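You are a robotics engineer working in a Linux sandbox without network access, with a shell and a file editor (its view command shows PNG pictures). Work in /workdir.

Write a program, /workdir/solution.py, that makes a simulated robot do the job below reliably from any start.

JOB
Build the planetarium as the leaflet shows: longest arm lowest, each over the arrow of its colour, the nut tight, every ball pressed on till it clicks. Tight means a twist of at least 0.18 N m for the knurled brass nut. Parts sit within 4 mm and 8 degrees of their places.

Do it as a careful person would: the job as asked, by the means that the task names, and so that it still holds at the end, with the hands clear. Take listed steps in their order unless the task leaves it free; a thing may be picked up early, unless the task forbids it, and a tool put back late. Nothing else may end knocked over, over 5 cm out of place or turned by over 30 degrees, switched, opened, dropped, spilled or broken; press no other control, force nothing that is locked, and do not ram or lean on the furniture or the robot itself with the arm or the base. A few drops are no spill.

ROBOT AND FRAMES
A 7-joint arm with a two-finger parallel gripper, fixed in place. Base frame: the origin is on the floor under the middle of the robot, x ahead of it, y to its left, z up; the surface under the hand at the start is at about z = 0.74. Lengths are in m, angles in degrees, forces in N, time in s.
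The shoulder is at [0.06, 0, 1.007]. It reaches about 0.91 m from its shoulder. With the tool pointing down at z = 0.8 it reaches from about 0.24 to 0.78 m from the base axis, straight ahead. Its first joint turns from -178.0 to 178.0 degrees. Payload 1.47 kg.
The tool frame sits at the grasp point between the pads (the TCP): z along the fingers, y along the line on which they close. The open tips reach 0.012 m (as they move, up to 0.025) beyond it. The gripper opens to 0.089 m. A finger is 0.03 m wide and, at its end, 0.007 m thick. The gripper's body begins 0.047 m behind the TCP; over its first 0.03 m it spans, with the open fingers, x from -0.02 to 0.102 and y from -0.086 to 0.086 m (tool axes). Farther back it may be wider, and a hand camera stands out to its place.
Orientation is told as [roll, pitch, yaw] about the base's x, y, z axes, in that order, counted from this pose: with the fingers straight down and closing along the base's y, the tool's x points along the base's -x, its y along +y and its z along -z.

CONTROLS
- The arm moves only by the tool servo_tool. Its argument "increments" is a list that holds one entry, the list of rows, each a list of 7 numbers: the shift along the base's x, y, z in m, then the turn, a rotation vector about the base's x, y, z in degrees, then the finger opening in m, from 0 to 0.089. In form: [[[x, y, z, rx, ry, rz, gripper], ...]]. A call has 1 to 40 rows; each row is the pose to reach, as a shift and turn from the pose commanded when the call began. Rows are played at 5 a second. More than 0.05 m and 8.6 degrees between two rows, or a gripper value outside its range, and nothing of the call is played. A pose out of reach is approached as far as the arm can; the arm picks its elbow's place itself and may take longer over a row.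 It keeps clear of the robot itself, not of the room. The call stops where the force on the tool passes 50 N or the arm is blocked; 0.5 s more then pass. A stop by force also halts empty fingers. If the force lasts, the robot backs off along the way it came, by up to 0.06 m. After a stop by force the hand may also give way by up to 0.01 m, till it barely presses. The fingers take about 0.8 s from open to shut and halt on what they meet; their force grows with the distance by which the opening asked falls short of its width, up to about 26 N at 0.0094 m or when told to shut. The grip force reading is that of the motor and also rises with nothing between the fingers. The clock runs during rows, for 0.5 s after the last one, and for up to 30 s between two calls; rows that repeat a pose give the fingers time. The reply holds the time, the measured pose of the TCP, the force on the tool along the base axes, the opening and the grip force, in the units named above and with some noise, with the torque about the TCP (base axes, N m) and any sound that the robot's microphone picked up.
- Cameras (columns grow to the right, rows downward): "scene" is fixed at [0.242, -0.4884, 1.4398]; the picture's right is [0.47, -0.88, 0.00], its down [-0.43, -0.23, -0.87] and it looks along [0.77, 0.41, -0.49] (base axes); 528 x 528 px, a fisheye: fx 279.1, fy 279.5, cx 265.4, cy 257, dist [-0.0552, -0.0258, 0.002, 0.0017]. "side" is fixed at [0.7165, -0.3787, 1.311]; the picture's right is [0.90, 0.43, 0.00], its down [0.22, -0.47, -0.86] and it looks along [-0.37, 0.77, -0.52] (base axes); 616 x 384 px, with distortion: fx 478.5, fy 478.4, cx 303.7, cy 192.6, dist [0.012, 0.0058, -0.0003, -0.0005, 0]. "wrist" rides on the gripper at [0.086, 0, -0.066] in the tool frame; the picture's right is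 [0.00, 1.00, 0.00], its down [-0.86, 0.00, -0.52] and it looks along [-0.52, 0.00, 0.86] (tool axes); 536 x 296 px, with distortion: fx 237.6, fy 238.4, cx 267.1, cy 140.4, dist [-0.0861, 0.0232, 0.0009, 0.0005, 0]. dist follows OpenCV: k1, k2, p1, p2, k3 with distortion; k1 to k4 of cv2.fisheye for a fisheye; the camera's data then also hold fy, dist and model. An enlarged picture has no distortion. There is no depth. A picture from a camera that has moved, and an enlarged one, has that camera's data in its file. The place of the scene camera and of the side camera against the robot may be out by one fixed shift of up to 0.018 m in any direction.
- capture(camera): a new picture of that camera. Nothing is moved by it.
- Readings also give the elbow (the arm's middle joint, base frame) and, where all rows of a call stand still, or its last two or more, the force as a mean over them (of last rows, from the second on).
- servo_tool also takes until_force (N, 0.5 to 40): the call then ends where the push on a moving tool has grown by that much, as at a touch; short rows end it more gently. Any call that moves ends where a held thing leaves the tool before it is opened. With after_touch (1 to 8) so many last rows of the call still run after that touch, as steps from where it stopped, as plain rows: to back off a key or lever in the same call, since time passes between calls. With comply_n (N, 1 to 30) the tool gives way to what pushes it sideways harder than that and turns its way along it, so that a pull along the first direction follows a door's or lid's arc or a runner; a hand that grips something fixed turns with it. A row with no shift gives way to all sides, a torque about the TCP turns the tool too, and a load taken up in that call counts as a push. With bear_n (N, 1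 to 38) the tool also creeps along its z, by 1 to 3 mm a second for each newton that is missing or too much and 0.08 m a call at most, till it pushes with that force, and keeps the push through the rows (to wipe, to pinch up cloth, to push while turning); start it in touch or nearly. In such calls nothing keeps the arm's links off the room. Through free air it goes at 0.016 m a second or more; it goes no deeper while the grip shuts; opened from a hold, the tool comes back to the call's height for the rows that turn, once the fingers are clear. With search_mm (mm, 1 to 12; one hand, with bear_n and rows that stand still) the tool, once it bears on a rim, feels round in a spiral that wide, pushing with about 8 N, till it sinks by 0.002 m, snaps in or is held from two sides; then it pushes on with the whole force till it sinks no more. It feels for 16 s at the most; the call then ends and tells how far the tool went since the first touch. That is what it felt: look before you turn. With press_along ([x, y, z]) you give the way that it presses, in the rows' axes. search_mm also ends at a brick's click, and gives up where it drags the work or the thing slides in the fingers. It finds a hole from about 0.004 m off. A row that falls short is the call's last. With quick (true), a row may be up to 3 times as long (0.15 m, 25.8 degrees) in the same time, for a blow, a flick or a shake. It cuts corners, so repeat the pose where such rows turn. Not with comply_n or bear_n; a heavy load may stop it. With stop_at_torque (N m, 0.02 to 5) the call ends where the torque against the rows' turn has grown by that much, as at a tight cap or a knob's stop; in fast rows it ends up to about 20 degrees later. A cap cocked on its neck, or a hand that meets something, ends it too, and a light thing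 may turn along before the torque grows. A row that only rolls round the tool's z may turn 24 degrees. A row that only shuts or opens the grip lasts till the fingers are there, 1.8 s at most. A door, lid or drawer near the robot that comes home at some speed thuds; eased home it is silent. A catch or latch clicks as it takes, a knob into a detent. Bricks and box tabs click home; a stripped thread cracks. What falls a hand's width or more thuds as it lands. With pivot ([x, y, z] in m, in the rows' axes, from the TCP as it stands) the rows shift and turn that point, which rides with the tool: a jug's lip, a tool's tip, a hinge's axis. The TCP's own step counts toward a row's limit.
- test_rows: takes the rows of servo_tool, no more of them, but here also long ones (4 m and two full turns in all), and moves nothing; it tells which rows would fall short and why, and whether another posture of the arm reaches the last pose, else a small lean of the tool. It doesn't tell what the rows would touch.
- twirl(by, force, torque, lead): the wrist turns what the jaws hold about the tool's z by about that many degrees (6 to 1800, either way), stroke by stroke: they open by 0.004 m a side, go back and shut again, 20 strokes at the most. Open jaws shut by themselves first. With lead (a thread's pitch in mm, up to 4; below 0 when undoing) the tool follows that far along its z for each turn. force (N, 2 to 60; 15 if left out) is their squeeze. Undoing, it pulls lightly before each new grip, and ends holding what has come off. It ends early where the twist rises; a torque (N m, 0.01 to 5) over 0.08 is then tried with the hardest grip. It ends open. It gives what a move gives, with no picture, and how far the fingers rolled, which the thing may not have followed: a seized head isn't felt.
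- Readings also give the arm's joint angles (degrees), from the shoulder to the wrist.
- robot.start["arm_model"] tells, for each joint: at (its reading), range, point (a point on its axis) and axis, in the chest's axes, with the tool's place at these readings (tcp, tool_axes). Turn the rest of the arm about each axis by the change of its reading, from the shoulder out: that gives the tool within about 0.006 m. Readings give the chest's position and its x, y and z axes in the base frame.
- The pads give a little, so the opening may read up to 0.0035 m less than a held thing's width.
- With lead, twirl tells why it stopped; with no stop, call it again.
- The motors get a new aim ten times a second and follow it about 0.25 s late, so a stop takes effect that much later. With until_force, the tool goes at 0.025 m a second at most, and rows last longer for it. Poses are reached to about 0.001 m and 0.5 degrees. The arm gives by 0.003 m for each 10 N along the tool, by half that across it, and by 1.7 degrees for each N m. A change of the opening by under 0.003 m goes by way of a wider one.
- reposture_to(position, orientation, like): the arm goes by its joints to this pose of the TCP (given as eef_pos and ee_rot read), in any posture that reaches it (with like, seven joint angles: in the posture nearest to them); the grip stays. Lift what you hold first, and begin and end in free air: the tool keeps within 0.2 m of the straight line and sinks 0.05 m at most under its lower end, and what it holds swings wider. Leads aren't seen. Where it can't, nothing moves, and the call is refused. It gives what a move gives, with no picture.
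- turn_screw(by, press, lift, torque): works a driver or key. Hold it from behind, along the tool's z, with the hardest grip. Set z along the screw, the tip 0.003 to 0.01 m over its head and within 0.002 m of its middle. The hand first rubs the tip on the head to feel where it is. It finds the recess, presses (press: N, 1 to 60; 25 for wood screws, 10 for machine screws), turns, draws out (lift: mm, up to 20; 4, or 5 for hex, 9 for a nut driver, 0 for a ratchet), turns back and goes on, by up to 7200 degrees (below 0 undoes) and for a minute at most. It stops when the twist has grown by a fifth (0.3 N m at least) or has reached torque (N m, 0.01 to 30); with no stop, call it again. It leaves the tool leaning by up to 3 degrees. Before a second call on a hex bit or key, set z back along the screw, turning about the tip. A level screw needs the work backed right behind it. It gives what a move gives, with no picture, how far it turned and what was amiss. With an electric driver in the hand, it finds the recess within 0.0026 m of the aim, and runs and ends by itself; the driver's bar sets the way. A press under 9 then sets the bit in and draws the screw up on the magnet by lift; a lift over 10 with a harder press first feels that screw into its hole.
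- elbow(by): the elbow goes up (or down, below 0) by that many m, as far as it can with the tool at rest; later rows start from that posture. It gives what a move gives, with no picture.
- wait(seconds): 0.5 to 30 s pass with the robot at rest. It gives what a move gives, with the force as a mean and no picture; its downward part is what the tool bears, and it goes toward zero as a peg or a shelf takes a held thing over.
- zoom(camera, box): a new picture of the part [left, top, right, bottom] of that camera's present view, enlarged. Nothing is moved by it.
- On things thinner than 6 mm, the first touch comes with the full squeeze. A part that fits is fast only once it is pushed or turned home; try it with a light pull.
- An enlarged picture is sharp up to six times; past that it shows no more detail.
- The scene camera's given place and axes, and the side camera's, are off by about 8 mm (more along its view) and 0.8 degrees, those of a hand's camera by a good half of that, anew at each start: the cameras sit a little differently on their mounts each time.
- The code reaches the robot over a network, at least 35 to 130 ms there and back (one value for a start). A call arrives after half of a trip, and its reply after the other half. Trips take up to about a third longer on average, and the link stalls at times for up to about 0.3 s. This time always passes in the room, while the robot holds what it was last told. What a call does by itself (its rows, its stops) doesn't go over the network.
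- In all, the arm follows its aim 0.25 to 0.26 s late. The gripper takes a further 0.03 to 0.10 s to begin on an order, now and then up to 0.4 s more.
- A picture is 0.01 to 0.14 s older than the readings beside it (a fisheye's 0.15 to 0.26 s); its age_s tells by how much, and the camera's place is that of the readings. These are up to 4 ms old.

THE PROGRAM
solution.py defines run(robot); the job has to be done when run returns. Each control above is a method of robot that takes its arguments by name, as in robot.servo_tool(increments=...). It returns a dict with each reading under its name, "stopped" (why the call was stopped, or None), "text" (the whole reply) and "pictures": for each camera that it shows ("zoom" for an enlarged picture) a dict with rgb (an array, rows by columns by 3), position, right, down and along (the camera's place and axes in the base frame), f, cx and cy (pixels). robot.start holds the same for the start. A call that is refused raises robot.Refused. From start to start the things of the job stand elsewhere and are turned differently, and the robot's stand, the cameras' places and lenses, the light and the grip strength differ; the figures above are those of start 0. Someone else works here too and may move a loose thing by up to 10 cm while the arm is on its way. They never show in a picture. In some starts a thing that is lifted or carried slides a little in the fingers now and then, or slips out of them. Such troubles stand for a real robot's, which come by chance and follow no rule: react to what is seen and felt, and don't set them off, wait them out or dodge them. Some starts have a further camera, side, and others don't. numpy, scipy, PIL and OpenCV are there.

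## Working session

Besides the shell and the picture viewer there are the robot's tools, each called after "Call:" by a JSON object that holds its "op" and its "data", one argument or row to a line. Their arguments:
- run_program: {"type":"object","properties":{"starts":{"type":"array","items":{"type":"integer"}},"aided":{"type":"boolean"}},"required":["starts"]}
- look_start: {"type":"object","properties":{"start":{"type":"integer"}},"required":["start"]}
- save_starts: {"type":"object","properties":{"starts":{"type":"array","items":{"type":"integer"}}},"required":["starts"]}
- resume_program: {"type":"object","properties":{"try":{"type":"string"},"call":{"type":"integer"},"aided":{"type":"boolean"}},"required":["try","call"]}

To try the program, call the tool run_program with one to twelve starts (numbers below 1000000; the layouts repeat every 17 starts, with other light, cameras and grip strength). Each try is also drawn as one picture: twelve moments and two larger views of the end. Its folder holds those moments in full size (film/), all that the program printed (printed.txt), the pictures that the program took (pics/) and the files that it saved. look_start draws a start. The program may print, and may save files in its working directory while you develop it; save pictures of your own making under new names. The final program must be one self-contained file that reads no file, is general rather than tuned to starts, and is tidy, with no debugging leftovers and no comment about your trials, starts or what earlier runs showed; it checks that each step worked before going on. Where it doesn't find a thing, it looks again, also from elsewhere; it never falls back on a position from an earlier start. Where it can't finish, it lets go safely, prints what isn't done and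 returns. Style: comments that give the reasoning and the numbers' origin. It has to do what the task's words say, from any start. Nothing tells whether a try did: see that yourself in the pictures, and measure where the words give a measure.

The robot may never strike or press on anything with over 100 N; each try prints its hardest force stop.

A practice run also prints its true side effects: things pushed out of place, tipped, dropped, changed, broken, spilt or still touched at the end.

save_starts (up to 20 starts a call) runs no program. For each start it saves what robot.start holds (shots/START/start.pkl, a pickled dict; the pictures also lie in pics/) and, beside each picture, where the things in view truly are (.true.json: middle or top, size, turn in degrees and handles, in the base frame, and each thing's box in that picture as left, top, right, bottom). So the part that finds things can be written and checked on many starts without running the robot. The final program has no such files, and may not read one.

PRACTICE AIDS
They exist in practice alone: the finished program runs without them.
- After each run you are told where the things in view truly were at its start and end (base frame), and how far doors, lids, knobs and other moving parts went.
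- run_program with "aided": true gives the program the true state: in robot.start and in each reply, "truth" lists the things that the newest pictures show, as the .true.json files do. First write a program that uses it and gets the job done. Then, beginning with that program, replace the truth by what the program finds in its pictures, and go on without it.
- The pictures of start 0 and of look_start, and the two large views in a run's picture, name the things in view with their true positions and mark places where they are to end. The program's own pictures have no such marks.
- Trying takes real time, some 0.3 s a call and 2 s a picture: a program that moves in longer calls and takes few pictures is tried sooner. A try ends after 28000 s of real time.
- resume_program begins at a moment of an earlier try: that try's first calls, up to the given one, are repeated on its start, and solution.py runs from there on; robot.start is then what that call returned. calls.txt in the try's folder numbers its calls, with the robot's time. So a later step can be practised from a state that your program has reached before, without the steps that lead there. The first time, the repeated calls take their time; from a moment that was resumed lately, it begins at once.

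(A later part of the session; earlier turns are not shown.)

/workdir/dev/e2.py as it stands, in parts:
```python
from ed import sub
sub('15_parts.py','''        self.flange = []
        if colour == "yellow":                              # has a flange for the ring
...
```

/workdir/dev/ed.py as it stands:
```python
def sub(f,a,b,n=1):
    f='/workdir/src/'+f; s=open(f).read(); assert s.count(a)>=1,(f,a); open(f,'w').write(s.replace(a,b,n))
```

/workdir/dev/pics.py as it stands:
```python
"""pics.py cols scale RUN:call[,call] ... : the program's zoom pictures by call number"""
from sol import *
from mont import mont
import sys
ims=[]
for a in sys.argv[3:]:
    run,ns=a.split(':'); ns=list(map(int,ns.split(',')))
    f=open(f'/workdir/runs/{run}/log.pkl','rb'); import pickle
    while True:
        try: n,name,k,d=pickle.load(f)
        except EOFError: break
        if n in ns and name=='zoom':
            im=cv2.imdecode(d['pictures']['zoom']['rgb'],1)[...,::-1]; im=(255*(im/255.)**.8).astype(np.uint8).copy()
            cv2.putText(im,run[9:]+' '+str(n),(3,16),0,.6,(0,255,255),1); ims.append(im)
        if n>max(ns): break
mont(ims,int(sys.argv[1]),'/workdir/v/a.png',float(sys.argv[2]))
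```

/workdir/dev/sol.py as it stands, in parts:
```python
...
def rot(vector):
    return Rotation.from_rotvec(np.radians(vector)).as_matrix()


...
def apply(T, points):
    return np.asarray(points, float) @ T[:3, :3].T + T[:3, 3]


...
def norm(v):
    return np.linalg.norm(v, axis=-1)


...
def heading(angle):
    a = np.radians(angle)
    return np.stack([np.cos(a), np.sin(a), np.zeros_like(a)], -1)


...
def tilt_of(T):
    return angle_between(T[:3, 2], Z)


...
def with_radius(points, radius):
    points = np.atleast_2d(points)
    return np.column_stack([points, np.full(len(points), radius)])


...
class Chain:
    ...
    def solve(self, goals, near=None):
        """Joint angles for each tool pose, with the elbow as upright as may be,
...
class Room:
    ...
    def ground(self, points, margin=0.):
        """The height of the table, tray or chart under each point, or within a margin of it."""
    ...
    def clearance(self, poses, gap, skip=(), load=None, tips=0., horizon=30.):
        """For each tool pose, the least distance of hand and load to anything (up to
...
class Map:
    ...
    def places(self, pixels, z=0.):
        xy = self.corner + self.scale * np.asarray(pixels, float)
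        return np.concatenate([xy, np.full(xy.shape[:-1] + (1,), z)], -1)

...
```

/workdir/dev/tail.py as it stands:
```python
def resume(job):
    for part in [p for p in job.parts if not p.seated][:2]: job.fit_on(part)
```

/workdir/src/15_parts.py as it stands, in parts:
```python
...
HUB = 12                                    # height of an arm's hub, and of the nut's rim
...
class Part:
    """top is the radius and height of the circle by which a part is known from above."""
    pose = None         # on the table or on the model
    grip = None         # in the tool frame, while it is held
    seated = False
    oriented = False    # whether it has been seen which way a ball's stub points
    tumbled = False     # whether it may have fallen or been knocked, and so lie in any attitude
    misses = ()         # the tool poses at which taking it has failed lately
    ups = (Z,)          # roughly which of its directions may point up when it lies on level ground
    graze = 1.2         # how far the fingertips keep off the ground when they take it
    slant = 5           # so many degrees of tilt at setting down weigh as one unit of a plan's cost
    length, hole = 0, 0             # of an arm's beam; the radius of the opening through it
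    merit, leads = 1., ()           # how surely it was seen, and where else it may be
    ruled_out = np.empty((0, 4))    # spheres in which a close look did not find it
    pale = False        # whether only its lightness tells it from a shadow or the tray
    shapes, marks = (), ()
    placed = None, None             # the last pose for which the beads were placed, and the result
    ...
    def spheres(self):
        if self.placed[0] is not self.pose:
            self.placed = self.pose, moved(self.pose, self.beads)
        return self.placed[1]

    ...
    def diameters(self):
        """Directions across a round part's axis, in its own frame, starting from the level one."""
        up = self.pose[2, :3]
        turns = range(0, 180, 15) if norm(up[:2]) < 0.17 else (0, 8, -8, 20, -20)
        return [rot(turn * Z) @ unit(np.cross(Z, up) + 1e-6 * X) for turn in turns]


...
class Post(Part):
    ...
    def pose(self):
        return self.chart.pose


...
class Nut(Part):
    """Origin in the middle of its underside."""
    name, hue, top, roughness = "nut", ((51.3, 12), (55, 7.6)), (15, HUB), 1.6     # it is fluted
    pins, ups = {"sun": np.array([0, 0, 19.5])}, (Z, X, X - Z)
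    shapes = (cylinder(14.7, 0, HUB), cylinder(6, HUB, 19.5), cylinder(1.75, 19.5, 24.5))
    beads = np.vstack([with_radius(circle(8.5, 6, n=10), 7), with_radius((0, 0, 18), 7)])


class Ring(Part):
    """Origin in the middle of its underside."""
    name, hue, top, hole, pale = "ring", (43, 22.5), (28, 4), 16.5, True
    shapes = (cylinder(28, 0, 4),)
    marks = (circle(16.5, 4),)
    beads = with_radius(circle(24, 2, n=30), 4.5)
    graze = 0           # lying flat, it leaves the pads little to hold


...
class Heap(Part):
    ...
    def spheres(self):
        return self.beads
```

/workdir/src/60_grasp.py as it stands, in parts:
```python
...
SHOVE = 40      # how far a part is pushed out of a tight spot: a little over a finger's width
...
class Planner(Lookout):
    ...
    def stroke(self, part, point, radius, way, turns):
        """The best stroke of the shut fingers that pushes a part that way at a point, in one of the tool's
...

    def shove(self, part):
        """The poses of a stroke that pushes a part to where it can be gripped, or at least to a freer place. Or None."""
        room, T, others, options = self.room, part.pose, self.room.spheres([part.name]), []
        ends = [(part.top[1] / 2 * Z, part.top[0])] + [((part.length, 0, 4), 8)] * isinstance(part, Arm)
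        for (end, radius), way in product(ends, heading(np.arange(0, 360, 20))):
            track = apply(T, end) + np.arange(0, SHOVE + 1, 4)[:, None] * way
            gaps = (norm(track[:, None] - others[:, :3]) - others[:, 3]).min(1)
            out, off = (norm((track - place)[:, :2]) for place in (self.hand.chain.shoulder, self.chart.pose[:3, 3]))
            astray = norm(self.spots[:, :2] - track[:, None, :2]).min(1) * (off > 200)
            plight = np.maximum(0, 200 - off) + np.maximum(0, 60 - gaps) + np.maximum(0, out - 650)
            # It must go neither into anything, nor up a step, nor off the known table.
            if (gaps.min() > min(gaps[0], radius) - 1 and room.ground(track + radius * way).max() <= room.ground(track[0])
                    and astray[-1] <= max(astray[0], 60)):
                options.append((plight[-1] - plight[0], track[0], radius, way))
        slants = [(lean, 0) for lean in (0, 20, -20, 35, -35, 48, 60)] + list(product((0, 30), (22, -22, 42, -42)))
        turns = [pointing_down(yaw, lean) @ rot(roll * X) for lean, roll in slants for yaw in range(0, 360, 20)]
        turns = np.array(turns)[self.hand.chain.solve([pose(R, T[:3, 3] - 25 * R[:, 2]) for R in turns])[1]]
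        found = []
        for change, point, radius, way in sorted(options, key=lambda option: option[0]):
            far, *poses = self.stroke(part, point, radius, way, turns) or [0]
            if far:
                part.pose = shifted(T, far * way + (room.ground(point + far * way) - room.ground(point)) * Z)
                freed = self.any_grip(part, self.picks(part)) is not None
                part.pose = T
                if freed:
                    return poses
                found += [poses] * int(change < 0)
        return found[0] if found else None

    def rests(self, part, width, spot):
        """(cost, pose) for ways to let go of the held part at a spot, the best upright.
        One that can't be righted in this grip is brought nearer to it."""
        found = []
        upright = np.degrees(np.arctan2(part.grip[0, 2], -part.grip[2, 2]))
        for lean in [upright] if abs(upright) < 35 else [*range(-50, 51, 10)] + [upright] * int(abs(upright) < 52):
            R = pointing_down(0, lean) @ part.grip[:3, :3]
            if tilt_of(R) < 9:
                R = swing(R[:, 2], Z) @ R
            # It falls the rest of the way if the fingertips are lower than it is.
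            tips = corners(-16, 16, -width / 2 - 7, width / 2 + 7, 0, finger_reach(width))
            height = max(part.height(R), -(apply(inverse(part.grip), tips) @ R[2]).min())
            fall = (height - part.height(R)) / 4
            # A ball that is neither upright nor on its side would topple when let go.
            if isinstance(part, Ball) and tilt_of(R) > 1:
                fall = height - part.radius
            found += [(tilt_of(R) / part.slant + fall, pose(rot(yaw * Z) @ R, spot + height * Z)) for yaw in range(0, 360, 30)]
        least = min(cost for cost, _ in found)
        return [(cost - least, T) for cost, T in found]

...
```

```bash
cd /workdir/dev; f=../runs/030_start161/out.txt; grep -v "guess\|cand\|chart\|repost\|review" $f | head -70 | cut -c1-190; python3 pics.py 4 0.55 030_start161:$(grep "untangle nut 2" $f | head -8 | sed 's/\[\([0-9]*\) .*/\1/' | paste -sd,)
```

```text
[337 473s] found sun [392.73 277.03 764.51] -0.0 0.68
[337 473s] found brown planet [290.06 252.93 749.56] 0.0 0.48
[337 473s] lead brown planet 0.33 [434.39 414.   749.56]
[337 473s] untangle nut 1 1.13
[340 479s] untangle nut 2 1.04
[343 487s] untangle nut 3 1.02
[346 506s]   lower [-0.27 -0.04 -0.19] [-0.35  0.03  0.02]
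[347 508s] nudged nut [27.33 22.76  0.51] [27.58 23.14  0.  ] [-0.4 -0.3 -0.5] axis [ 0.23  0.63 -0.74]
[349 512s] TROUBLE nut it had to be pushed out of a tight spot
[354 520s] untangle nut 1 1.51
[357 526s] untangle nut 2 1.31
[360 534s] untangle nut 3 1.06
[364 555s]   lower [0.05 0.16 0.14] [ 0.06 -0.28  0.14]
[365 557s] nudged nut [26.65 23.06  0.54] [27.58 23.14  0.  ] [ 0.7  0.4 -0.5] axis [-0.43  0.51 -0.74]
[367 561s] TROUBLE nut it had to be pushed out of a tight spot
[372 568s] untangle nut 1 0.97
[375 574s] untangle nut 2 0.96
[378 583s] untangle nut 3 0.84
[381 599s]   lower [ 0.49 -0.22  0.74] [-0.05 -0.22  0.07]
[382 602s] nudged nut [-5.11 31.38  0.04] [-5.56 31.51  0.  ] [ 0.1 -1.   0.2] axis [-0.23  0.63 -0.74]
[384 605s] TROUBLE nut it had to be pushed out of a tight spot
[389 612s] found nut [519.88 509.33 740.04] -0.0 0.47
[389 612s] untangle nut 1 0.79
[392 619s] untangle nut 2 0.62
[395 627s] untangle nut 3 1.03
[398 647s]   lower [ 0.21  0.02 -0.22] [ 0.24 -0.22  0.16]
[399 649s] nudged nut [ 14.31 -23.68  -0.02] [ 14.   -24.25   0.  ] [ 0.4 -0.5 -0.4] axis [ 0.  0. -1.]
[401 653s] TROUBLE nut it had to be pushed out of a tight spot
[406 661s] untangle nut 1 0.56
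[409 668s] untangle nut 2 0.81
[412 675s] untangle nut 3 0.94
[416 691s]   lower [-0.18 -0.5   0.88] [-0.04 -0.08 -0.33]
[417 693s] nudged nut [-2.58 19.4   1.28] [-3.47 19.7   0.  ] [ 1.3 -0.3  1.8] axis [-0.43  0.75 -0.5 ]
[419 696s] TROUBLE nut it had to be pushed out of a tight spot
[424 703s] untangle nut 1 0.77
[427 710s] untangle nut 2 0.83
[430 718s] untangle nut 3 0.92
[434 735s]   lower [-0.54  0.94  0.05] [-0.25 -0.09  0.02]
[435 737s]   <servo_tool> stopped in row 6: the force on the tool changed by as much as was asked; the commanded pose now lies on the row's line, as far along as the tool got
[435 737s] nudged nut [-2.94 19.04  0.75] [-3.47 19.7   0.  ] [-0.5 -0.7  0.6] axis [-0.43  0.75 -0.5 ]
[437 740s] TROUBLE nut it had to be pushed out of a tight spot
[442 747s] untangle nut 1 0.67
[445 754s] untangle nut 2 0.85
[448 762s] untangle nut 3 0.93
[452 780s]   lower [0.03 0.11 0.8 ] [ 0.16 -0.05 -0.12]
[453 781s] nudged nut [-3.67 19.61 -0.3 ] [-3.47 19.7   0.  ] [ 0.4 -0.5  0.7] axis [-0.43  0.75 -0.5 ]
[455 784s] TROUBLE nut it had to be pushed out of a tight spot
[460 792s] untangle nut 1 0.77
[463 799s] untangle nut 2 1.07
[466 807s] untangle nut 3 1.01
[470 824s]   lower [0.55 0.68 0.3 ] [ 0.32  0.09 -0.19]
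[471 826s] nudged nut [-2.65 16.48  0.4 ] [-2.78 15.76  0.  ] [ 0.3 -0.4  0. ] axis [-0.43  0.75 -0.5 ]
[473 829s] TROUBLE nut it had to be pushed out of a tight spot
[478 836s] untangle nut 1 0.7
[481 844s] untangle nut 2 0.99
[484 851s] untangle nut 3 1.03
[488 869s]   lower [0.23 0.14 0.02] [-0.07 -0.2  -0.28]
[489 871s] nudged nut [-3.17 15.24  0.22] [-2.78 15.76  0.  ] [ 0.1  0.6 -0.5] axis [-0.43  0.75 -0.5 ]
[491 874s] TROUBLE nut it had to be pushed out of a tight spot
[496 882s] untangle nut 1 0.76
[499 889s] untangle nut 2 0.98
[502 896s] untangle nut 3 0.98
[506 914s]   lower [0.13 0.46 0.26] [ 0.45 -0.02 -0.1 ]
[507 916s] nudged nut [-2.87 15.76 -1.14] [-2.78 15.76  0.  ] [0.2 0.1 0.8] axis [-0.43  0.75 -0.5 ]
[509 919s] TROUBLE nut it had to be pushed out of a tight spot
[514 926s] untangle nut 1 0.71
[517 933s] untangle nut 2 1.0
[520 941s] untangle nut 3 1.04
[524 959s]   lower [-0.74 -0.18  0.65] [ 0.1  -0.09  0.23]
[525 961s] nudged nut [-3.84 15.92  0.85] [-2.78 15.76  0.  ] [0.5 0.  1.3] axis [-0.43  0.75 -0.5 ]
```

View /workdir/v/a.png

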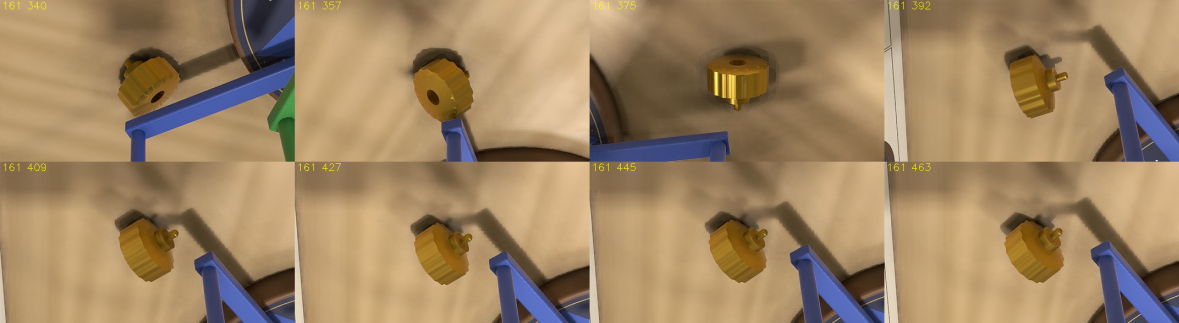

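```bash
cd /workdir/dev; cat > e1.py <<'EOF'
from ed import sub
s=open('../src/60_grasp.py').read()
a=s.index('    def shove(self, part):'); b=s.index('    def rests(self, part, width, spot):')
s=s[:a]+'''    def openness(self, part, places):
        """The share of the tool's usual turns in which the open fingers can get to the places."""
        tools = [pose(R, place - 15 * R[:, 2]) for place in places
                 for R in (pointing_down(yaw, lean) for yaw in range(0, 360, 30) for lean in (0, 35))]
        return np.mean((self.room.clearance(tools, 40, [part.name], tips=40, horizon=1) > 0) & self.hand.chain.solve(tools)[1])

    def shove(self, part):
        """The poses of a stroke that pushes a part towards the open, or None."""
        room, others, options = self.room, self.room.spheres([part.name]), []
        ends = apply(part.pose, [part.top[1] / 2 * Z] + [(part.length, 0, 4)] * isinstance(part, Arm))
        skin = apply(part.pose, part.skin()[0])
        for point, way in product(ends, heading(np.arange(0, 360, 20))):
            radius = ((point - skin[norm(skin - point) < part.top[0] + 8]) @ way).max()
            track = point + np.arange(0, SHOVE + 1, 4)[:, None] * way
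            gaps = (norm(track[:, None] - others[:, :3]) - others[:, 3]).min(1)
            astray = norm(self.spots[:, :2] - track[:, None, :2]).min(1) * (norm(track - self.chart.pose[:3, 3]) > 200)
            # It must go neither into anything, nor up a step, nor off the known table, nor as it failed to before.
            if (gaps.min() > min(gaps[0], radius) - 1 and room.ground(track + radius * way).max() <= room.ground(point)
                    and astray[-1] <= max(astray[0], 60) and not any(norm(track - old).max() < 12 for old in part.tracks)):
                options.append((self.openness(part, point + np.outer((1, 2, 3), SHOVE * way)), track, radius, way))
        slants = [(lean, 0) for lean in (0, 20, -20, 35, -35, 48, 60)] + list(product((0, 30), (22, -22, 42, -42)))
        turns = [pointing_down(yaw, lean) @ rot(roll * X) for lean, roll in slants for yaw in range(0, 360, 20)]
        turns = np.array(turns)[self.hand.chain.solve([pose(R, ends[0] - 25 * R[:, 2]) for R in turns])[1]]
        best = 0, None, []
        for openness, track, radius, way in sorted(options, key=lambda option: -option[0]):
            if openness * SHOVE > best[0]:
                far, *poses = self.stroke(part, track[0], radius, way, turns) or [0]
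                if openness * far > best[0]:
                    best = openness * far, poses, [track]
        part.tracks = (*part.tracks, *best[2])
        return best[1]

'''+s[b:]
open('../src/60_grasp.py','w').write(s)
sub('15_parts.py','''    ups = (Z,) ''','''    tracks = ()         # the lines along which it was to be pushed
    ups = (Z,) ''')
sub('15_parts.py','''with_radius((0, 0, 18), 7)])
''','''with_radius((0, 0, 18), 7)])

    def holds(self):
        """If it has toppled, it can at a pinch be taken from any side, between its outermost points."""
        holds, middle = super().holds(), HUB / 2 * Z
        for turn in range(30, 180, 30) if tilt_of(self.pose) > 20 else ():
            way = rot(turn * self.pose[2, :3]) @ self.diameters()[0]
            spread = (np.vstack(self.shapes) - middle) @ way
            holds.append((5, middle + (spread.max() + spread.min()) / 2 * way, way, round(np.ptp(spread)), 9))
        return holds
''')
EOF
python3 e1.py; cd ..; python3 build.py resume=029_start161/state_0334* tail=dev/tail.py; cd dev; time timeout 550 python3 t30.py | cut -c1-170 | grep -v " ok[12] "
```

```text
/workdir/runs/029_start161/state_0334_trouble_nut.pkl
029_start147 green planet STUCK0 model tilt 60 post 41 bearing -116 7s
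029_start147 white planet STUCK1 model tilt 100 post 61 bearing -9 5s [16 lean 48 roll 0 side 0.0]
029_start147 brown planet STUCK2 model tilt 60 post 76 bearing -75 7s [24 lean 30 roll 35 side 0.6] [12 lean 30 roll 35 side 0.7]
029_start147 moon STUCK3 rim tilt 80 post 492 bearing -53 1s [40 lean 30 roll 19 side 0.2] [40 lean 30 roll -19 side 0.2] [24 lean 30 roll -35 side 0.8]
029_start147 ring STUCK2 rim tilt 0 post 342 bearing 114 0s [40 lean 35 roll 0 side 1.0] [40 lean 35 roll 0 side 1.0]
028_start149 brown arm STUCK2 model tilt 89 post 48 bearing -97 9s [20 lean -35 roll 0 side 1.0] [16 lean 0 roll -42 side 0.7]
028_start149 red planet STUCK0 model tilt 80 post 135 bearing -42 1s
028_start149 brown planet STUCK3 model tilt 60 post 78 bearing -64 6s [24 lean 30 roll -35 side 0.6] [20 lean 0 roll 42 side 0.5] [12 lean 30 roll 35 side 0.5]
028_start149 moon STUCK0 model tilt 100 post 107 bearing -20 1s
028_start149 blue planet STUCK0 model tilt 60 post 114 bearing -46 1s
028_start149 yellow planet STUCK0 model tilt 100 post 122 bearing 21 1s
028_start150 brown arm STUCK model tilt 92 post 100 bearing 89 2s [32 lean 0 roll 42 side 0.5] [40 lean 0 roll 42 side 0.6] [36 lean -20 roll 0 side 0.9] [12 lean 30 roll
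028_start150 white planet STUCK model tilt 100 post 110 bearing 122 2s [36 lean 48 roll 0 side 1.0] [12 lean 60 roll 0 side 0.9] [24 lean 35 roll 0 side 0.3] [36 lean 0 r
028_start150 moon STUCK0 model tilt 100 post 105 bearing 59 1s
029_start151 orange arm ok3 model tilt 92 post 136 bearing -20 1s [32 lean 0 roll 0 side 0.9] [40 lean 0 roll -22 side 0.9] [40 lean 0 roll 0 side 0.9]
029_start151 nut ok0 model tilt 136 post 169 bearing -44 0s
029_start151 ring ok4 model tilt 0 post 138 bearing -34 1s [40 lean 30 roll -35 side 0.2] [36 lean 20 roll 0 side 1.0] [36 lean 20 roll 0 side 0.9] [40 lean 20 roll 0 sid
028_start152 yellow planet STUCK2 model tilt 60 post 114 bearing -22 2s [20 lean 20 roll 0 side 0.9] [28 lean 0 roll -42 side 0.6]
029_start153 red arm ok4 model tilt 153 post 38 bearing 10 8s [16 lean 0 roll 22 side 0.9] [40 lean 0 roll 42 side 0.6] [32 lean 0 roll -22 side 0.9] [40 lean 20 roll 0 s
029_start153 nut STUCK1 model tilt 90 post 49 bearing -78 5s [12 lean 30 roll 35 side 0.3]
029_start153 red planet STUCK1 model tilt 60 post 120 bearing -43 4s [12 lean 30 roll -35 side 0.3]
029_start153 white planet STUCK3 model tilt 60 post 79 bearing 64 9s [16 lean 0 roll -22 side 0.6] [12 lean 60 roll 0 side 0.9] [12 lean 0 roll 42 side 0.5]
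029_start153 ring ok4 model tilt 0 post 140 bearing -19 3s [24 lean -35 roll 0 side 0.3] [40 lean 0 roll 42 side 0.7] [40 lean -35 roll 0 side 0.3] [40 lean 0 roll 0 side
029_start155 yellow planet STUCK1 model tilt 60 post 152 bearing -30 3s [12 lean -35 roll 0 side 0.3]
029_start155 ring STUCK0 model tilt 0 post 53 bearing 36 4s
029_start156 white planet ok3 model tilt 80 post 112 bearing -159 2s [36 lean 0 roll -42 side 0.6] [40 lean 30 roll 35 side 0.6] [40 lean 0 roll 42 side 0.0]
029_start156 moon STUCK0 model tilt 60 post 101 bearing 13 0s
029_start156 yellow planet STUCK0 model tilt 60 post 45 bearing 20 3s
Counter({'ok1': 21, 'ok2': 10, 'STUCK0': 9, 'STUCK1': 4, 'STUCK2': 4, 'STUCK3': 3, 'ok4': 3, 'STUCK': 2, 'ok3': 2, 'ok0': 1})
real	3m34.380s
user	6m43.270s
sys	0m0.132s
```

Call:
{"op": "resume_program", "data": {
  "try": "029_start161",
  "call": 334
}}

```text
start 161: the program ran to its end; ended at 783 s after 142 calls; force stops 0; side effects: none; picture: runs/031_start161/film.png
truly, at the start (base frame, m): star chart base middle [0.364, 0.475, 0.809], turned -48.0 degrees; blue planet arm middle [0.155, 0.563, 0.799], turned 136.0 degrees; teal planet arm middle [0.23, 0.352, 0.787], turned 167.0 degrees; yellow planet arm middle [0.362, 0.653, 0.781], turned -44.0 degrees; flat planet ring middle [0.611, 0.179, 0.758], turned -45.0 degrees; orange planet arm middle [0.218, 0.597, 0.781], turned 136.0 degrees; red planet arm middle [0.231, 0.757, 0.769], turned -45.0 degrees; green planet arm middle [0.149, 0.737, 0.771], turned -44.0 degrees; white planet arm middle [0.029, 0.588, 0.763], turned 142.0 degrees; brown planet arm middle [0.032, 0.751, 0.751], turned 57.0 degrees; blue planet middle [0.513, 0.365, 0.754], turned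 -25.0 degrees; teal planet middle [0.527, 0.333, 0.759], turned 131.0 degrees; yellow planet middle [0.61, 0.416, 0.757], turned -6.0 degrees; orange planet middle [0.588, 0.03, 0.76], turned 63.0 degrees; red planet middle [0.548, 0.083, 0.755], turned 169.0 degrees; green planet middle [0.651, 0.281, 0.758], turned -62.0 degrees
truly, at the end (base frame, m): star chart base middle [0.364, 0.475, 0.809], turned -48.0 degrees; blue planet arm middle [0.432, 0.471, 0.827], turned -3.0 degrees; teal planet arm middle [0.322, 0.52, 0.833], turned 133.0 degrees; yellow planet arm middle [0.361, 0.422, 0.839], turned -93.0 degrees; flat planet ring middle [0.611, 0.179, 0.758], turned -45.0 degrees; orange planet arm middle [0.397, 0.506, 0.845], turned 43.0 degrees; red planet arm middle [0.326, 0.477, 0.851], turned 177.0 degrees; green planet arm middle [0.392, 0.458, 0.859], turned -48.0 degrees; white planet arm middle [0.365, 0.498, 0.863], turned 87.0 degrees; brown planet arm middle [0.352, 0.464, 0.869], turned -138.0 degrees; blue planet middle [0.513, 0.365, 0.754], turned -25.0 degrees; teal planet middle [0.527, 0.333, 0.759], turned 131.0 degrees; yellow planet middle [0.61, 0.416, 0.757], turned -6.0 degrees; orange planet middle [0.588, 0.03, 0.76], turned 63.0 degrees; red planet middle [0.548, 0.083, 0.755], turned 169.0 degrees; green planet middle [0.651, 0.281, 0.758], turned -62.0 degrees
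nut: it had to be pushed out of a tight spot
nut: it had to be pushed out of a tight spot
nut: it had to be pushed out of a tight spot
nut: it had to be pushed out of a tight spot
nut: it had to be pushed out of a tight spot
nut: there is no room for the fingers round it
nut: there is no room for the fingers round it
nut: there is no room for the fingers round it
nut: there is no room for the fingers round it
nut: there is no room for the fingers round it
nut: there is no room for the fingers round it
nut: there is no room for the fingers round it
nut: there is no room for the fingers round it
nut: there is no room for the fingers round it
nut: there is no room for the fingers round it
Traceback (most recent call last):
  File "solution.py", line 2857, in run
    if RESUME: resume(load_state(RESUME, p))
               ~~~~~~^^^^^^^^^^^^^^^^^^^^^^^
  File "solution.py", line 2761, in resume
    for part in [p for p in job.parts if not p.seated][:2]: job.fit_on(part)
                                                            ~~~~~~~~~~^^^^^^
  File "solution.py", line 2712, in fit_on
    raise Trouble(f"the {part.name} could not be fitted")
<run_path>.Trouble: the nut could not be fitted
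```

```bash
cd /workdir; ls; wc -l src/*.py; grep -n "nudged\|no room" runs/031_start161/out.txt | head -40
```

```text
build.py
dev
pics
runs
shots
solution.py
src
src_022
src_023
src_024
src_026
src_028
src_029
start0
v
     7 src/00_head.py
   133 src/10_geometry.py
   287 src/15_parts.py
   211 src/20_robot.py
   224 src/30_room.py
   299 src/40_camera.py
   169 src/45_map.py
    83 src/47_tumble.py
   272 src/50_survey.py
   336 src/55_look.py
   329 src/60_grasp.py
   391 src/70_job.py
    15 src/90_run.py
  2756 total
61:[347 506s] nudged nut [ 7.3  25.18 -0.33] [ 4.86 27.57  0.  ] [ 0.7 -0.1  0.4] axis [-0.43  0.51 -0.74]
117:[365 554s] nudged nut [13.83 24.64  0.72] [14.   24.25  0.  ] [0.7 0.2 1.3] axis [-0.39  0.66 -0.64]
173:[384 600s] nudged nut [-2.99 16.74 -0.14] [-2.78 15.76  0.  ] [ 0.7 -0.5  0.6] axis [-0.43  0.51 -0.74]
226:[400 645s] nudged nut [ 7.48 14.14 -0.02] [ 8.   13.86  0.  ] [0.  0.6 1.1] axis [-0.39  0.66 -0.64]
280:[417 689s] nudged nut [-8.51 13.65  1.15] [-8.   13.86  0.  ] [ 0.3 -0.3 -0.9] axis [ 0.23  0.63 -0.74]
332:[430 714s] TROUBLE nut there is no room for the fingers round it
336:[435 725s] TROUBLE nut there is no room for the fingers round it
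340:[440 732s] TROUBLE nut there is no room for the fingers round it
344:[445 738s] TROUBLE nut there is no room for the fingers round it
348:[450 745s] TROUBLE nut there is no room for the fingers round it
352:[455 751s] TROUBLE nut there is no room for the fingers round it
356:[460 758s] TROUBLE nut there is no room for the fingers round it
360:[465 765s] TROUBLE nut there is no room for the fingers round it
364:[470 771s] TROUBLE nut there is no room for the fingers round it
368:[475 778s] TROUBLE nut there is no room for the fingers round it
```

```bash
cd /workdir; cat src/60_grasp.py
```

```text
# ------------------------------------------------------------------ choosing a grip

SHOVE = 40      # how far a part is pushed out of a tight spot: a little over a finger's width


class Grasp:
    """A tool pose that takes a part where it is so wide, and what speaks against it.
    The fingers come down on it from rise mm higher, and go up as far with it."""

    def __init__(self, cost, tool, width):
        self.cost, self.tool, self.width = cost, tool, width
        self.opening, self.rise = OPEN, 42


def approach(tool, rise, back):
    """Poses on the way out from a tool pose: straight up, then back along the fingers."""
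    path = [shifted(tool, h * Z) for h in np.linspace(0, rise, int(rise / 14) + 2)]
    return path + [shifted(path[-1], -d * tool[:3, 2]) for d in (back / 2, back) if back]


class Planner(Lookout):
    """Chooses grips and the poses in which parts are brought to their places."""

    def seat(self, part):
        """The part's pose in the finished model; for a round part, any turn about z will do."""
        if isinstance(part, Arm):
            return self.chart.pose @ pose(rot(part.arrow * Z), (COLLAR + HUB * part.level) * Z)
        if isinstance(part, Nut):
            return self.chart.pose @ pose(place=(COLLAR + HUB * len(ARMS)) * Z)
        if isinstance(part, Ring):
            return pose(place=self.seat(self.balls["yellow"])[:3, 3] - 1.7 * Z)
        carrier = self.carrier(part)
        T = carrier.pose if carrier.seated else self.seat(carrier)
        return pose(place=apply(T, carrier.pins[part.colour]) + part.depth * Z)

    def rise(self, part):
        """How far over its seat a part is clear of what it goes on."""
        if isinstance(part, Arm):
            return POST_TOP - COLLAR - HUB * part.level
        return 20 if isinstance(part, Ring) else 8.5 if isinstance(part, Nut) else 6

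    def pinch(self, cost, point, R, width, deep, asides, floor, graze):
        """Grips with the tool's axes R that have the point on the pads: deep mm from their
        tips, or less (down to 2) where the tips would come within graze of the ground
        or the floor given, and so many mm aside from their middle line. The best come first."""
        reach = finger_reach(width)
        outline = [(x, 0) for x in np.linspace(-16, 16, 5)] + list(product((-16, 16), (-5, -10)))
        tips = np.array([(x, side * (width / 2 + y), z) for x, z in outline for y in (0, 5, 10, 14) for side in (-1, 1)])
        points = point + (tips + [[(-aside, 0, deep)] for aside in asides]) @ R.T
        # On its way down the hand strays by some 2 mm.
        lacks = np.maximum(0, (np.maximum(self.room.ground(points, 2), floor) + graze - points[..., 2]).max(1)) / -R[2, 2]
        found = [Grasp(cost + abs(aside) / 15 + 3 * lack / deep, pose(R, point - R @ (aside, 0, reach - deep + lack)), width)
                 for aside, lack in zip(asides, lacks) if deep - lack >= 2]
        return sorted(found, key=lambda grasp: grasp.cost)

    def clear_of(self, arm, tool, opening):
        """Whether the open hand keeps off an arm's own riser and beam."""
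        rest = [name for name in self.room.things if name != arm.name]
        return self.room.clearance(tool, opening, rest, tips=12)[0] > 0.8

    def grasps(self, part):
        """The ways to take a part as it lies: each of its holds, with either finger
        on either side and the hand leaning one way or the other."""
        found, ball, tipped = [], isinstance(part, Ball), tilt_of(part.pose) > 20
        overturned = tipped and isinstance(part, Arm)
        leans = either_way(10, 20, 30, 40, 48) if ball else either_way(15, 33, 40, 48) + [24, -24] * int(overturned)
        for cost, point, closing, width, deep in part.holds():
            closing = part.pose[:3, :3] @ closing
            if abs(closing[2]) > 0.5:
                continue
            # On the riser of an upright arm, the tips stay over the beam.
            floor = part.pose[2, 3] + 7.5 if width == RISER and not overturned else 0
            for y in (closing, -closing):
                z = unit(y[2] * y - Z)
                for lean in leans:
                    R = np.column_stack([np.cross(y, z), y, z]) @ rot(lean * Y)
                    asides = either_way(5, 10, 12.5) if tipped else either_way(5, 10) if lean else (0,)
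                    options = self.pinch(cost + abs(lean) / 60 + 3 * abs(y[2]), apply(part.pose, point), R, width, deep,
                                         asides, floor, part.graze)
                    found += islice((grasp for grasp in options if not overturned or self.clear_of(part, grasp.tool, width + 8)), 1 + ball)
        return found

    def rate(self, tools, width, rise, back, skip, margin=1.5):
        """For tool poses at which the fingers close or open: a cost (infinite where it can't be
        done with that margin, there or on the approach) and the opening to use."""
        room, chain = self.room, self.hand.chain
        paths = [approach(tool, rise, back) for tool in tools]
        joints, ok = chain.solve([path[0] for path in paths])
        over, ok_over = chain.solve([shifted(path[-1], 15 * Z) for path in paths], joints)
        ok &= ok_over
        costs, openings = np.full(len(tools), np.inf), np.zeros(len(tools))
        strain = np.maximum(chain.strain(joints), chain.strain(over))
        for i in np.nonzero(ok)[0]:
            path = paths[i]
            shut = room.clearance(path, width, skip, tips=12, horizon=12).min()
            if shut < margin or room.arm_clearance(joints[i])[0] < 10:
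                continue
            for spare in (7, 4):
                wide = min(width + 2 * spare, OPEN)
                least = min(shut, room.clearance(path, wide, skip, tips=12, horizon=12).min())
                cost = strain[i] + (12 - least) ** 2 / 25 + (7 - spare) / 6
                if least >= margin and cost < costs[i]:
                    costs[i], openings[i] = cost, wide
                if least >= 12:
                    break
        return costs, openings

    def placings(self, part, grip, width):
        """(cost, seat, opening) of the best way to bring a part held like this to its seat."""
        seat = self.seat(part)
        seats = [seat] if isinstance(part, Arm) else [seat @ pose(rot(spin * Z)) for spin in range(0, 360, 15)]
        tools = [T @ inverse(grip) for T in seats]
        lean = np.degrees(np.arcsin(np.clip(tools[0][2, 0], -1, 1)))
        # The nut is turned about the tool's axis, so it has to sit on that axis.
        off_axis = isinstance(part, Nut) and (tools[0][2, 2] > -0.997 or abs(grip[0, 3]) > 2)
        out_of_sight = not -25 < grip[0, 3] < 60 or abs(grip[1, 3]) > 20
        # A plan keeps something in hand, since the grip will come out a little different.
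        held = grip is part.grip
        if off_axis or out_of_sight or tools[0][2, 2] > -0.6 + 0.06 * held or abs(tools[0][2, 1]) > 0.3 + 0.06 * held:
            return np.inf, seat, OPEN
        costs, openings = self.rate(tools, width, self.rise(part) + 4, 24, [part.name], 0.3 if held else 2.5)
        if isinstance(part, Ball):
            # The camera sees the stub under a ball only if the hand leans to its side.
            costs += max(0, lean + 20) / 8 + max(0, -30 - lean) / 15
            hovering = [approach(tool, self.rise(part) + 4, 24)[-1] for tool in tools]
            costs += 4 * self.hidden(hovering, [apply(T, grip[:3, 3]) for T in hovering], part.radius + 6, [part.name])
            costs += 3 * self.hidden(hovering, [seat[:3, 3] - part.depth * Z] * len(tools), 8, [part.name, self.carrier(part).name])
        else:
            # A flat part's place in the hand is best seen from above, and an arm
            # held by its beam pivots if the hub catches on the post.
            costs += max(0, -lean) / 6 + 7 * (width < 20) + 7 * (width == RISER)
        best = costs.argmin()
        return costs[best], seats[best], openings[best]

    def picks(self, part):
        """The grips for which the hand has room where the part lies, the best first."""
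        options = self.grasps(part)
        for width in {grasp.width for grasp in options}:
            group = [grasp for grasp in options if grasp.width == width]
            costs, openings = self.rate([grasp.tool for grasp in group], width, 6, 0, [part.name])
            for grasp, cost, opening in zip(group, costs, openings):
                grasp.cost, grasp.opening = grasp.cost + cost, opening
        options = [grasp for grasp in options if np.isfinite(grasp.cost) and (
            not isinstance(part, Arm) or self.clear_of(part, grasp.tool, grasp.opening))]
        for grasp in options:
            load = moved(inverse(grasp.tool) @ part.pose, part.beads)
            rooms = self.room.clearance([shifted(grasp.tool, up * Z) for up in (6, 18, 30, 42, 65, 90)],
                                        grasp.opening, [part.name], load, 12, 12)
            least = rooms[1:].min()
            grasp.rise = 42 if least > min(rooms[0], 3) else 6
            # One miss may be chance, but a grip that keeps failing is given up for another.
            misses = sum(np.less(apart(T, grasp.tool), (20, 35)).all() for T in part.misses)
            grasp.cost += (12 - max(least, 0)) ** 2 / 40 + 0.7 * misses ** 2
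        return sorted(options, key=lambda grasp: grasp.cost)

    def passable(self, part, grasp):
        """Whether the open hand has a way to the grip, and a way from it with the part."""
        room, T, hover = self.room, part.pose, shifted(grasp.tool, grasp.rise * Z)
        if not self.hand.chain.solve(hover)[1][0] or room.way_out(hover, grasp.opening, None) is None:
            return False
        part.pose = None
        way = room.way_out(hover, grasp.width, moved(inverse(grasp.tool) @ T, part.beads))
        part.pose = T
        return way is not None

    def plan(self, part, picks):
        """The cheapest grip that serves both to take the part and to seat it, and its cost."""
        best, known, blocked = (np.inf, None), {}, 0
        for grasp in picks:
            if grasp.cost >= best[0] or blocked > 8:
                break
            grip = inverse(grasp.tool) @ part.pose
            # Grips that differ only by a turn about a round part's axis are seated alike.
            key = id(grasp) if isinstance(part, Arm) else (*np.round(grip[:3, 2] * 12), round(grip[0, 3] / 4))
            if key not in known:
                known[key] = self.placings(part, grip, grasp.width)[0]
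            if grasp.cost + known[key] < best[0]:
                if self.passable(part, grasp):
                    best = grasp.cost + known[key], grasp
                else:
                    blocked += 1
        return best

    def fenced_in(self, part):
        """Whether the parts that are fitted before it will leave the hand little room to take it."""
        earlier = {other: other.pose for other in self.parts[:self.parts.index(part)]}
        for other in earlier:
            other.pose = self.seat(other)
        model = np.vstack([other.spheres() for other in earlier])
        nearest = norm(part.spheres()[:, None, :2] - model[:, :2]).min()
        fenced = nearest < 110 and not any(grasp.cost < 4 and grasp.rise > 6 for grasp in self.picks(part))
        log("fenced", part.name, nearest, fenced)
        for other, T in earlier.items():
            other.pose = T
        return fenced

    def any_grip(self, part, picks):
        """The best grip for moving the part; if it is not upright, one in which a lean rights it most."""
        up = part.pose[:3, 2]
        picks = sorted(picks, key=lambda g: g.cost + angle_between(g.tool[:3, 2], -up) / 5 + 8 * abs(g.tool[:3, 1] @ up))
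        return next((grasp for grasp in picks[:25] if self.passable(part, grasp)), None)

    def stroke(self, part, point, radius, way, turns):
        """The best stroke of the shut fingers that pushes a part that way at a point, in one of the tool's
        turns: how far it pushes, and the tool's poses over the start, at the start and at the end."""
        room, best, least = self.room, None, 12
        tips = corners(-16, 16, -7.5, 7.5, *[finger_reach(SHUT)] * 2)
        # The back of a finger pushes best. A face that leans over the part would wedge it.
        for R, aside in product(sorted(turns, key=lambda R: -abs(R[:, 1] @ way)), either_way(0.6 * radius)):
            toes = tips @ R.T
            toe = toes[toes[:, 2] < toes[:, 2].min() + 11].mean(0)
            place = point - toe - (radius + 4 + ((toes - toe) @ way).max()) * way + aside * np.cross(Z, way)
            track = place + np.arange(0, SHOVE + 5, 4)[:, None] * way
            low = max(room.ground(track[:, None] + toes, 2).max() + 1.5, point[2] - 10)
            track[:, 2] = low - toes[:, 2].min()
            path = [pose(R, place) for place in track]
            if (low > point[2] + 1 or R[:, 2] @ way < -0.3 or room.clearance(path[0], SHUT, tips=12, horizon=2)[0] < 1.5
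                    or room.clearance(path[least // 4 + 1], SHUT, [part.name], tips=12, horizon=2)[0] < 1.5):
                continue
            count = np.cumprod(room.clearance(path, SHUT, [part.name], tips=12, horizon=2) > 1.5).sum()
            far = 4 * (count - 2)
            # The hand comes down to the start, or else in along its fingers.
            for over in (shifted(path[0], by) for by in (42 * Z, -45 * R[:, 2], 4 * Z) if far >= least):
                joints, ok = self.hand.chain.solve([over, path[0], path[count - 1]])
                if (ok.all() and room.clearance(straight(path[0], over, 6), SHUT, tips=12, horizon=2).min() > 1.5
                        and room.arm_clearance(joints).min() > 10 and room.way_out(over, SHUT, None) is not None):
                    best, least = (far, over, path[0], path[count - 1]), far + 12
                    break
            if least > SHOVE:
                break
        return best

    def openness(self, part, places):
        """The share of the tool's usual turns in which the open fingers can get to the places."""
        tools = [pose(R, place - 15 * R[:, 2]) for place in places
                 for R in (pointing_down(yaw, lean) for yaw in range(0, 360, 30) for lean in (0, 35))]
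        return np.mean((self.room.clearance(tools, 40, [part.name], tips=40, horizon=1) > 0) & self.hand.chain.solve(tools)[1])

    def shove(self, part):
        """The poses of a stroke that pushes a part towards the open, or None."""
        room, others, options = self.room, self.room.spheres([part.name]), []
        ends = apply(part.pose, [part.top[1] / 2 * Z] + [(part.length, 0, 4)] * isinstance(part, Arm))
        skin = apply(part.pose, part.skin()[0])
        for point, way in product(ends, heading(np.arange(0, 360, 20))):
            radius = ((point - skin[norm(skin - point) < part.top[0] + 8]) @ way).max()
            track = point + np.arange(0, SHOVE + 1, 4)[:, None] * way
            gaps = (norm(track[:, None] - others[:, :3]) - others[:, 3]).min(1)
            astray = norm(self.spots[:, :2] - track[:, None, :2]).min(1) * (norm(track - self.chart.pose[:3, 3]) > 200)
            # It must go neither into anything, nor up a step, nor off the known table, nor as it failed to before.
            if (gaps.min() > min(gaps[0], radius) - 1 and room.ground(track + radius * way).max() <= room.ground(point)
                    and astray[-1] <= max(astray[0], 60) and not any(norm(track - old).max() < 12 for old in part.tracks)):
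                options.append((self.openness(part, point + np.outer((1, 2, 3), SHOVE * way)), track, radius, way))
        slants = [(lean, 0) for lean in (0, 20, -20, 35, -35, 48, 60)] + list(product((0, 30), (22, -22, 42, -42)))
        turns = [pointing_down(yaw, lean) @ rot(roll * X) for lean, roll in slants for yaw in range(0, 360, 20)]
        turns = np.array(turns)[self.hand.chain.solve([pose(R, ends[0] - 25 * R[:, 2]) for R in turns])[1]]
        best = 0, None, []
        for openness, track, radius, way in sorted(options, key=lambda option: -option[0]):
            if openness * SHOVE > best[0]:
                far, *poses = self.stroke(part, track[0], radius, way, turns) or [0]
                if openness * far > best[0]:
                    best = openness * far, poses, [track]
        part.tracks = (*part.tracks, *best[2])
        return best[1]

    def rests(self, part, width, spot):
        """(cost, pose) for ways to let go of the held part at a spot, the best upright.
        One that can't be righted in this grip is brought nearer to it."""
        found = []
        upright = np.degrees(np.arctan2(part.grip[0, 2], -part.grip[2, 2]))
        for lean in [upright] if abs(upright) < 35 else [*range(-50, 51, 10)] + [upright] * int(abs(upright) < 52):
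            R = pointing_down(0, lean) @ part.grip[:3, :3]
            if tilt_of(R) < 9:
                R = swing(R[:, 2], Z) @ R
            # It falls the rest of the way if the fingertips are lower than it is.
            tips = corners(-16, 16, -width / 2 - 7, width / 2 + 7, 0, finger_reach(width))
            height = max(part.height(R), -(apply(inverse(part.grip), tips) @ R[2]).min())
            fall = (height - part.height(R)) / 4
            # A ball that is neither upright nor on its side would topple when let go.
            if isinstance(part, Ball) and tilt_of(R) > 1:
                fall = height - part.radius
            found += [(tilt_of(R) / part.slant + fall, pose(rot(yaw * Z) @ R, spot + height * Z)) for yaw in range(0, 360, 30)]
        least = min(cost for cost, _ in found)
        return [(cost - least, T) for cost, T in found]

    def parking(self, part, width):
        """The pose at which to set the held part down for a better grip, and the opening there."""
        room = self.room
        spheres = np.vstack([room.spheres()] + [moved(self.seat(arm), arm.beads) for arm in self.arms.values()])
        free = np.array([(norm(spheres[:, :2] - spot[:2]) - spheres[:, 3]).min() for spot in self.spots])
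        out = norm((self.spots - self.hand.chain.shoulder)[:, :2])
        costs = (np.abs(out - 500) / 100) ** 2 + np.maximum(0, 110 - free) / 25 + norm(self.spots - self.hand.pose[:3, 3]) / 250
        best, weighed = (np.inf, None, None), 0
        while costs.min() < best[0] - 3 and weighed < 10:
            spot, spot_cost = self.spots[costs.argmin()], costs.min()
            costs[norm(self.spots - spot) < 40] = np.inf
            rests = [(cost, T) for cost, T in self.rests(part, width, spot) if self.level(moved(T, part.beads), spot)]
            if not rests:
                continue
            weighed += best[1] is not None
            tools = [T @ inverse(part.grip) for _, T in rests]
            rated, openings = self.rate(tools, width, 27, 0, [])
            rated += np.where(room.clearance(tools, width, horizon=1) < -1, np.inf, [cost for cost, _ in rests])
            # Which grips the wrist can then reach depends on an arm's turn, so turns well apart are weighed.
            turns, worst = (4, 18) if isinstance(part, Arm) else (2, 12)
            for _ in range(turns):
                i = rated.argmin()
                if spot_cost + rated[i] >= best[0] - 3:
                    break
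                part.pose = rest = rests[i][1]
                # How an arm or a nut that is let go aslant will lie can't be foreseen.
                steady = isinstance(part, Ball) or tilt_of(rest) < 1
                total = spot_cost + rated[i] + (min(self.plan(part, self.picks(part))[0], worst) if steady else 0)
                part.pose, weighed = None, weighed + 1
                log("parking", spot, spot_cost, rated[i], total, tilt_of(rest), bearing(rest[:3, 0]))
                if total < best[0]:
                    best = total, rest, openings[i]
                rated[[apart(T, rest)[1] < 70 for _, T in rests]] = np.inf
        return best[1:]

    def level(self, spheres, spot):
        """Whether spheres lie over free table or tray of the spot's height."""
        middle = spheres[:, :2].mean(0)
        reach = norm(spheres[:, :2] - middle).max() + 50
        others, spots = (near[norm(near[:, :2] - middle) < reach] for near in (self.room.spheres(), self.spots))
        return ((self.room.ground(spheres[:, :3] + circle(10, n=4)[:, None]) == spot[2]).all()
                and norm(spheres[:, None, :2] - spots[:, :2]).min(1).max() < 35
                and (norm(spheres[:, None, :3] - others[:, :3]) - others[:, 3] - spheres[:, 3:] > 12).all())
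```

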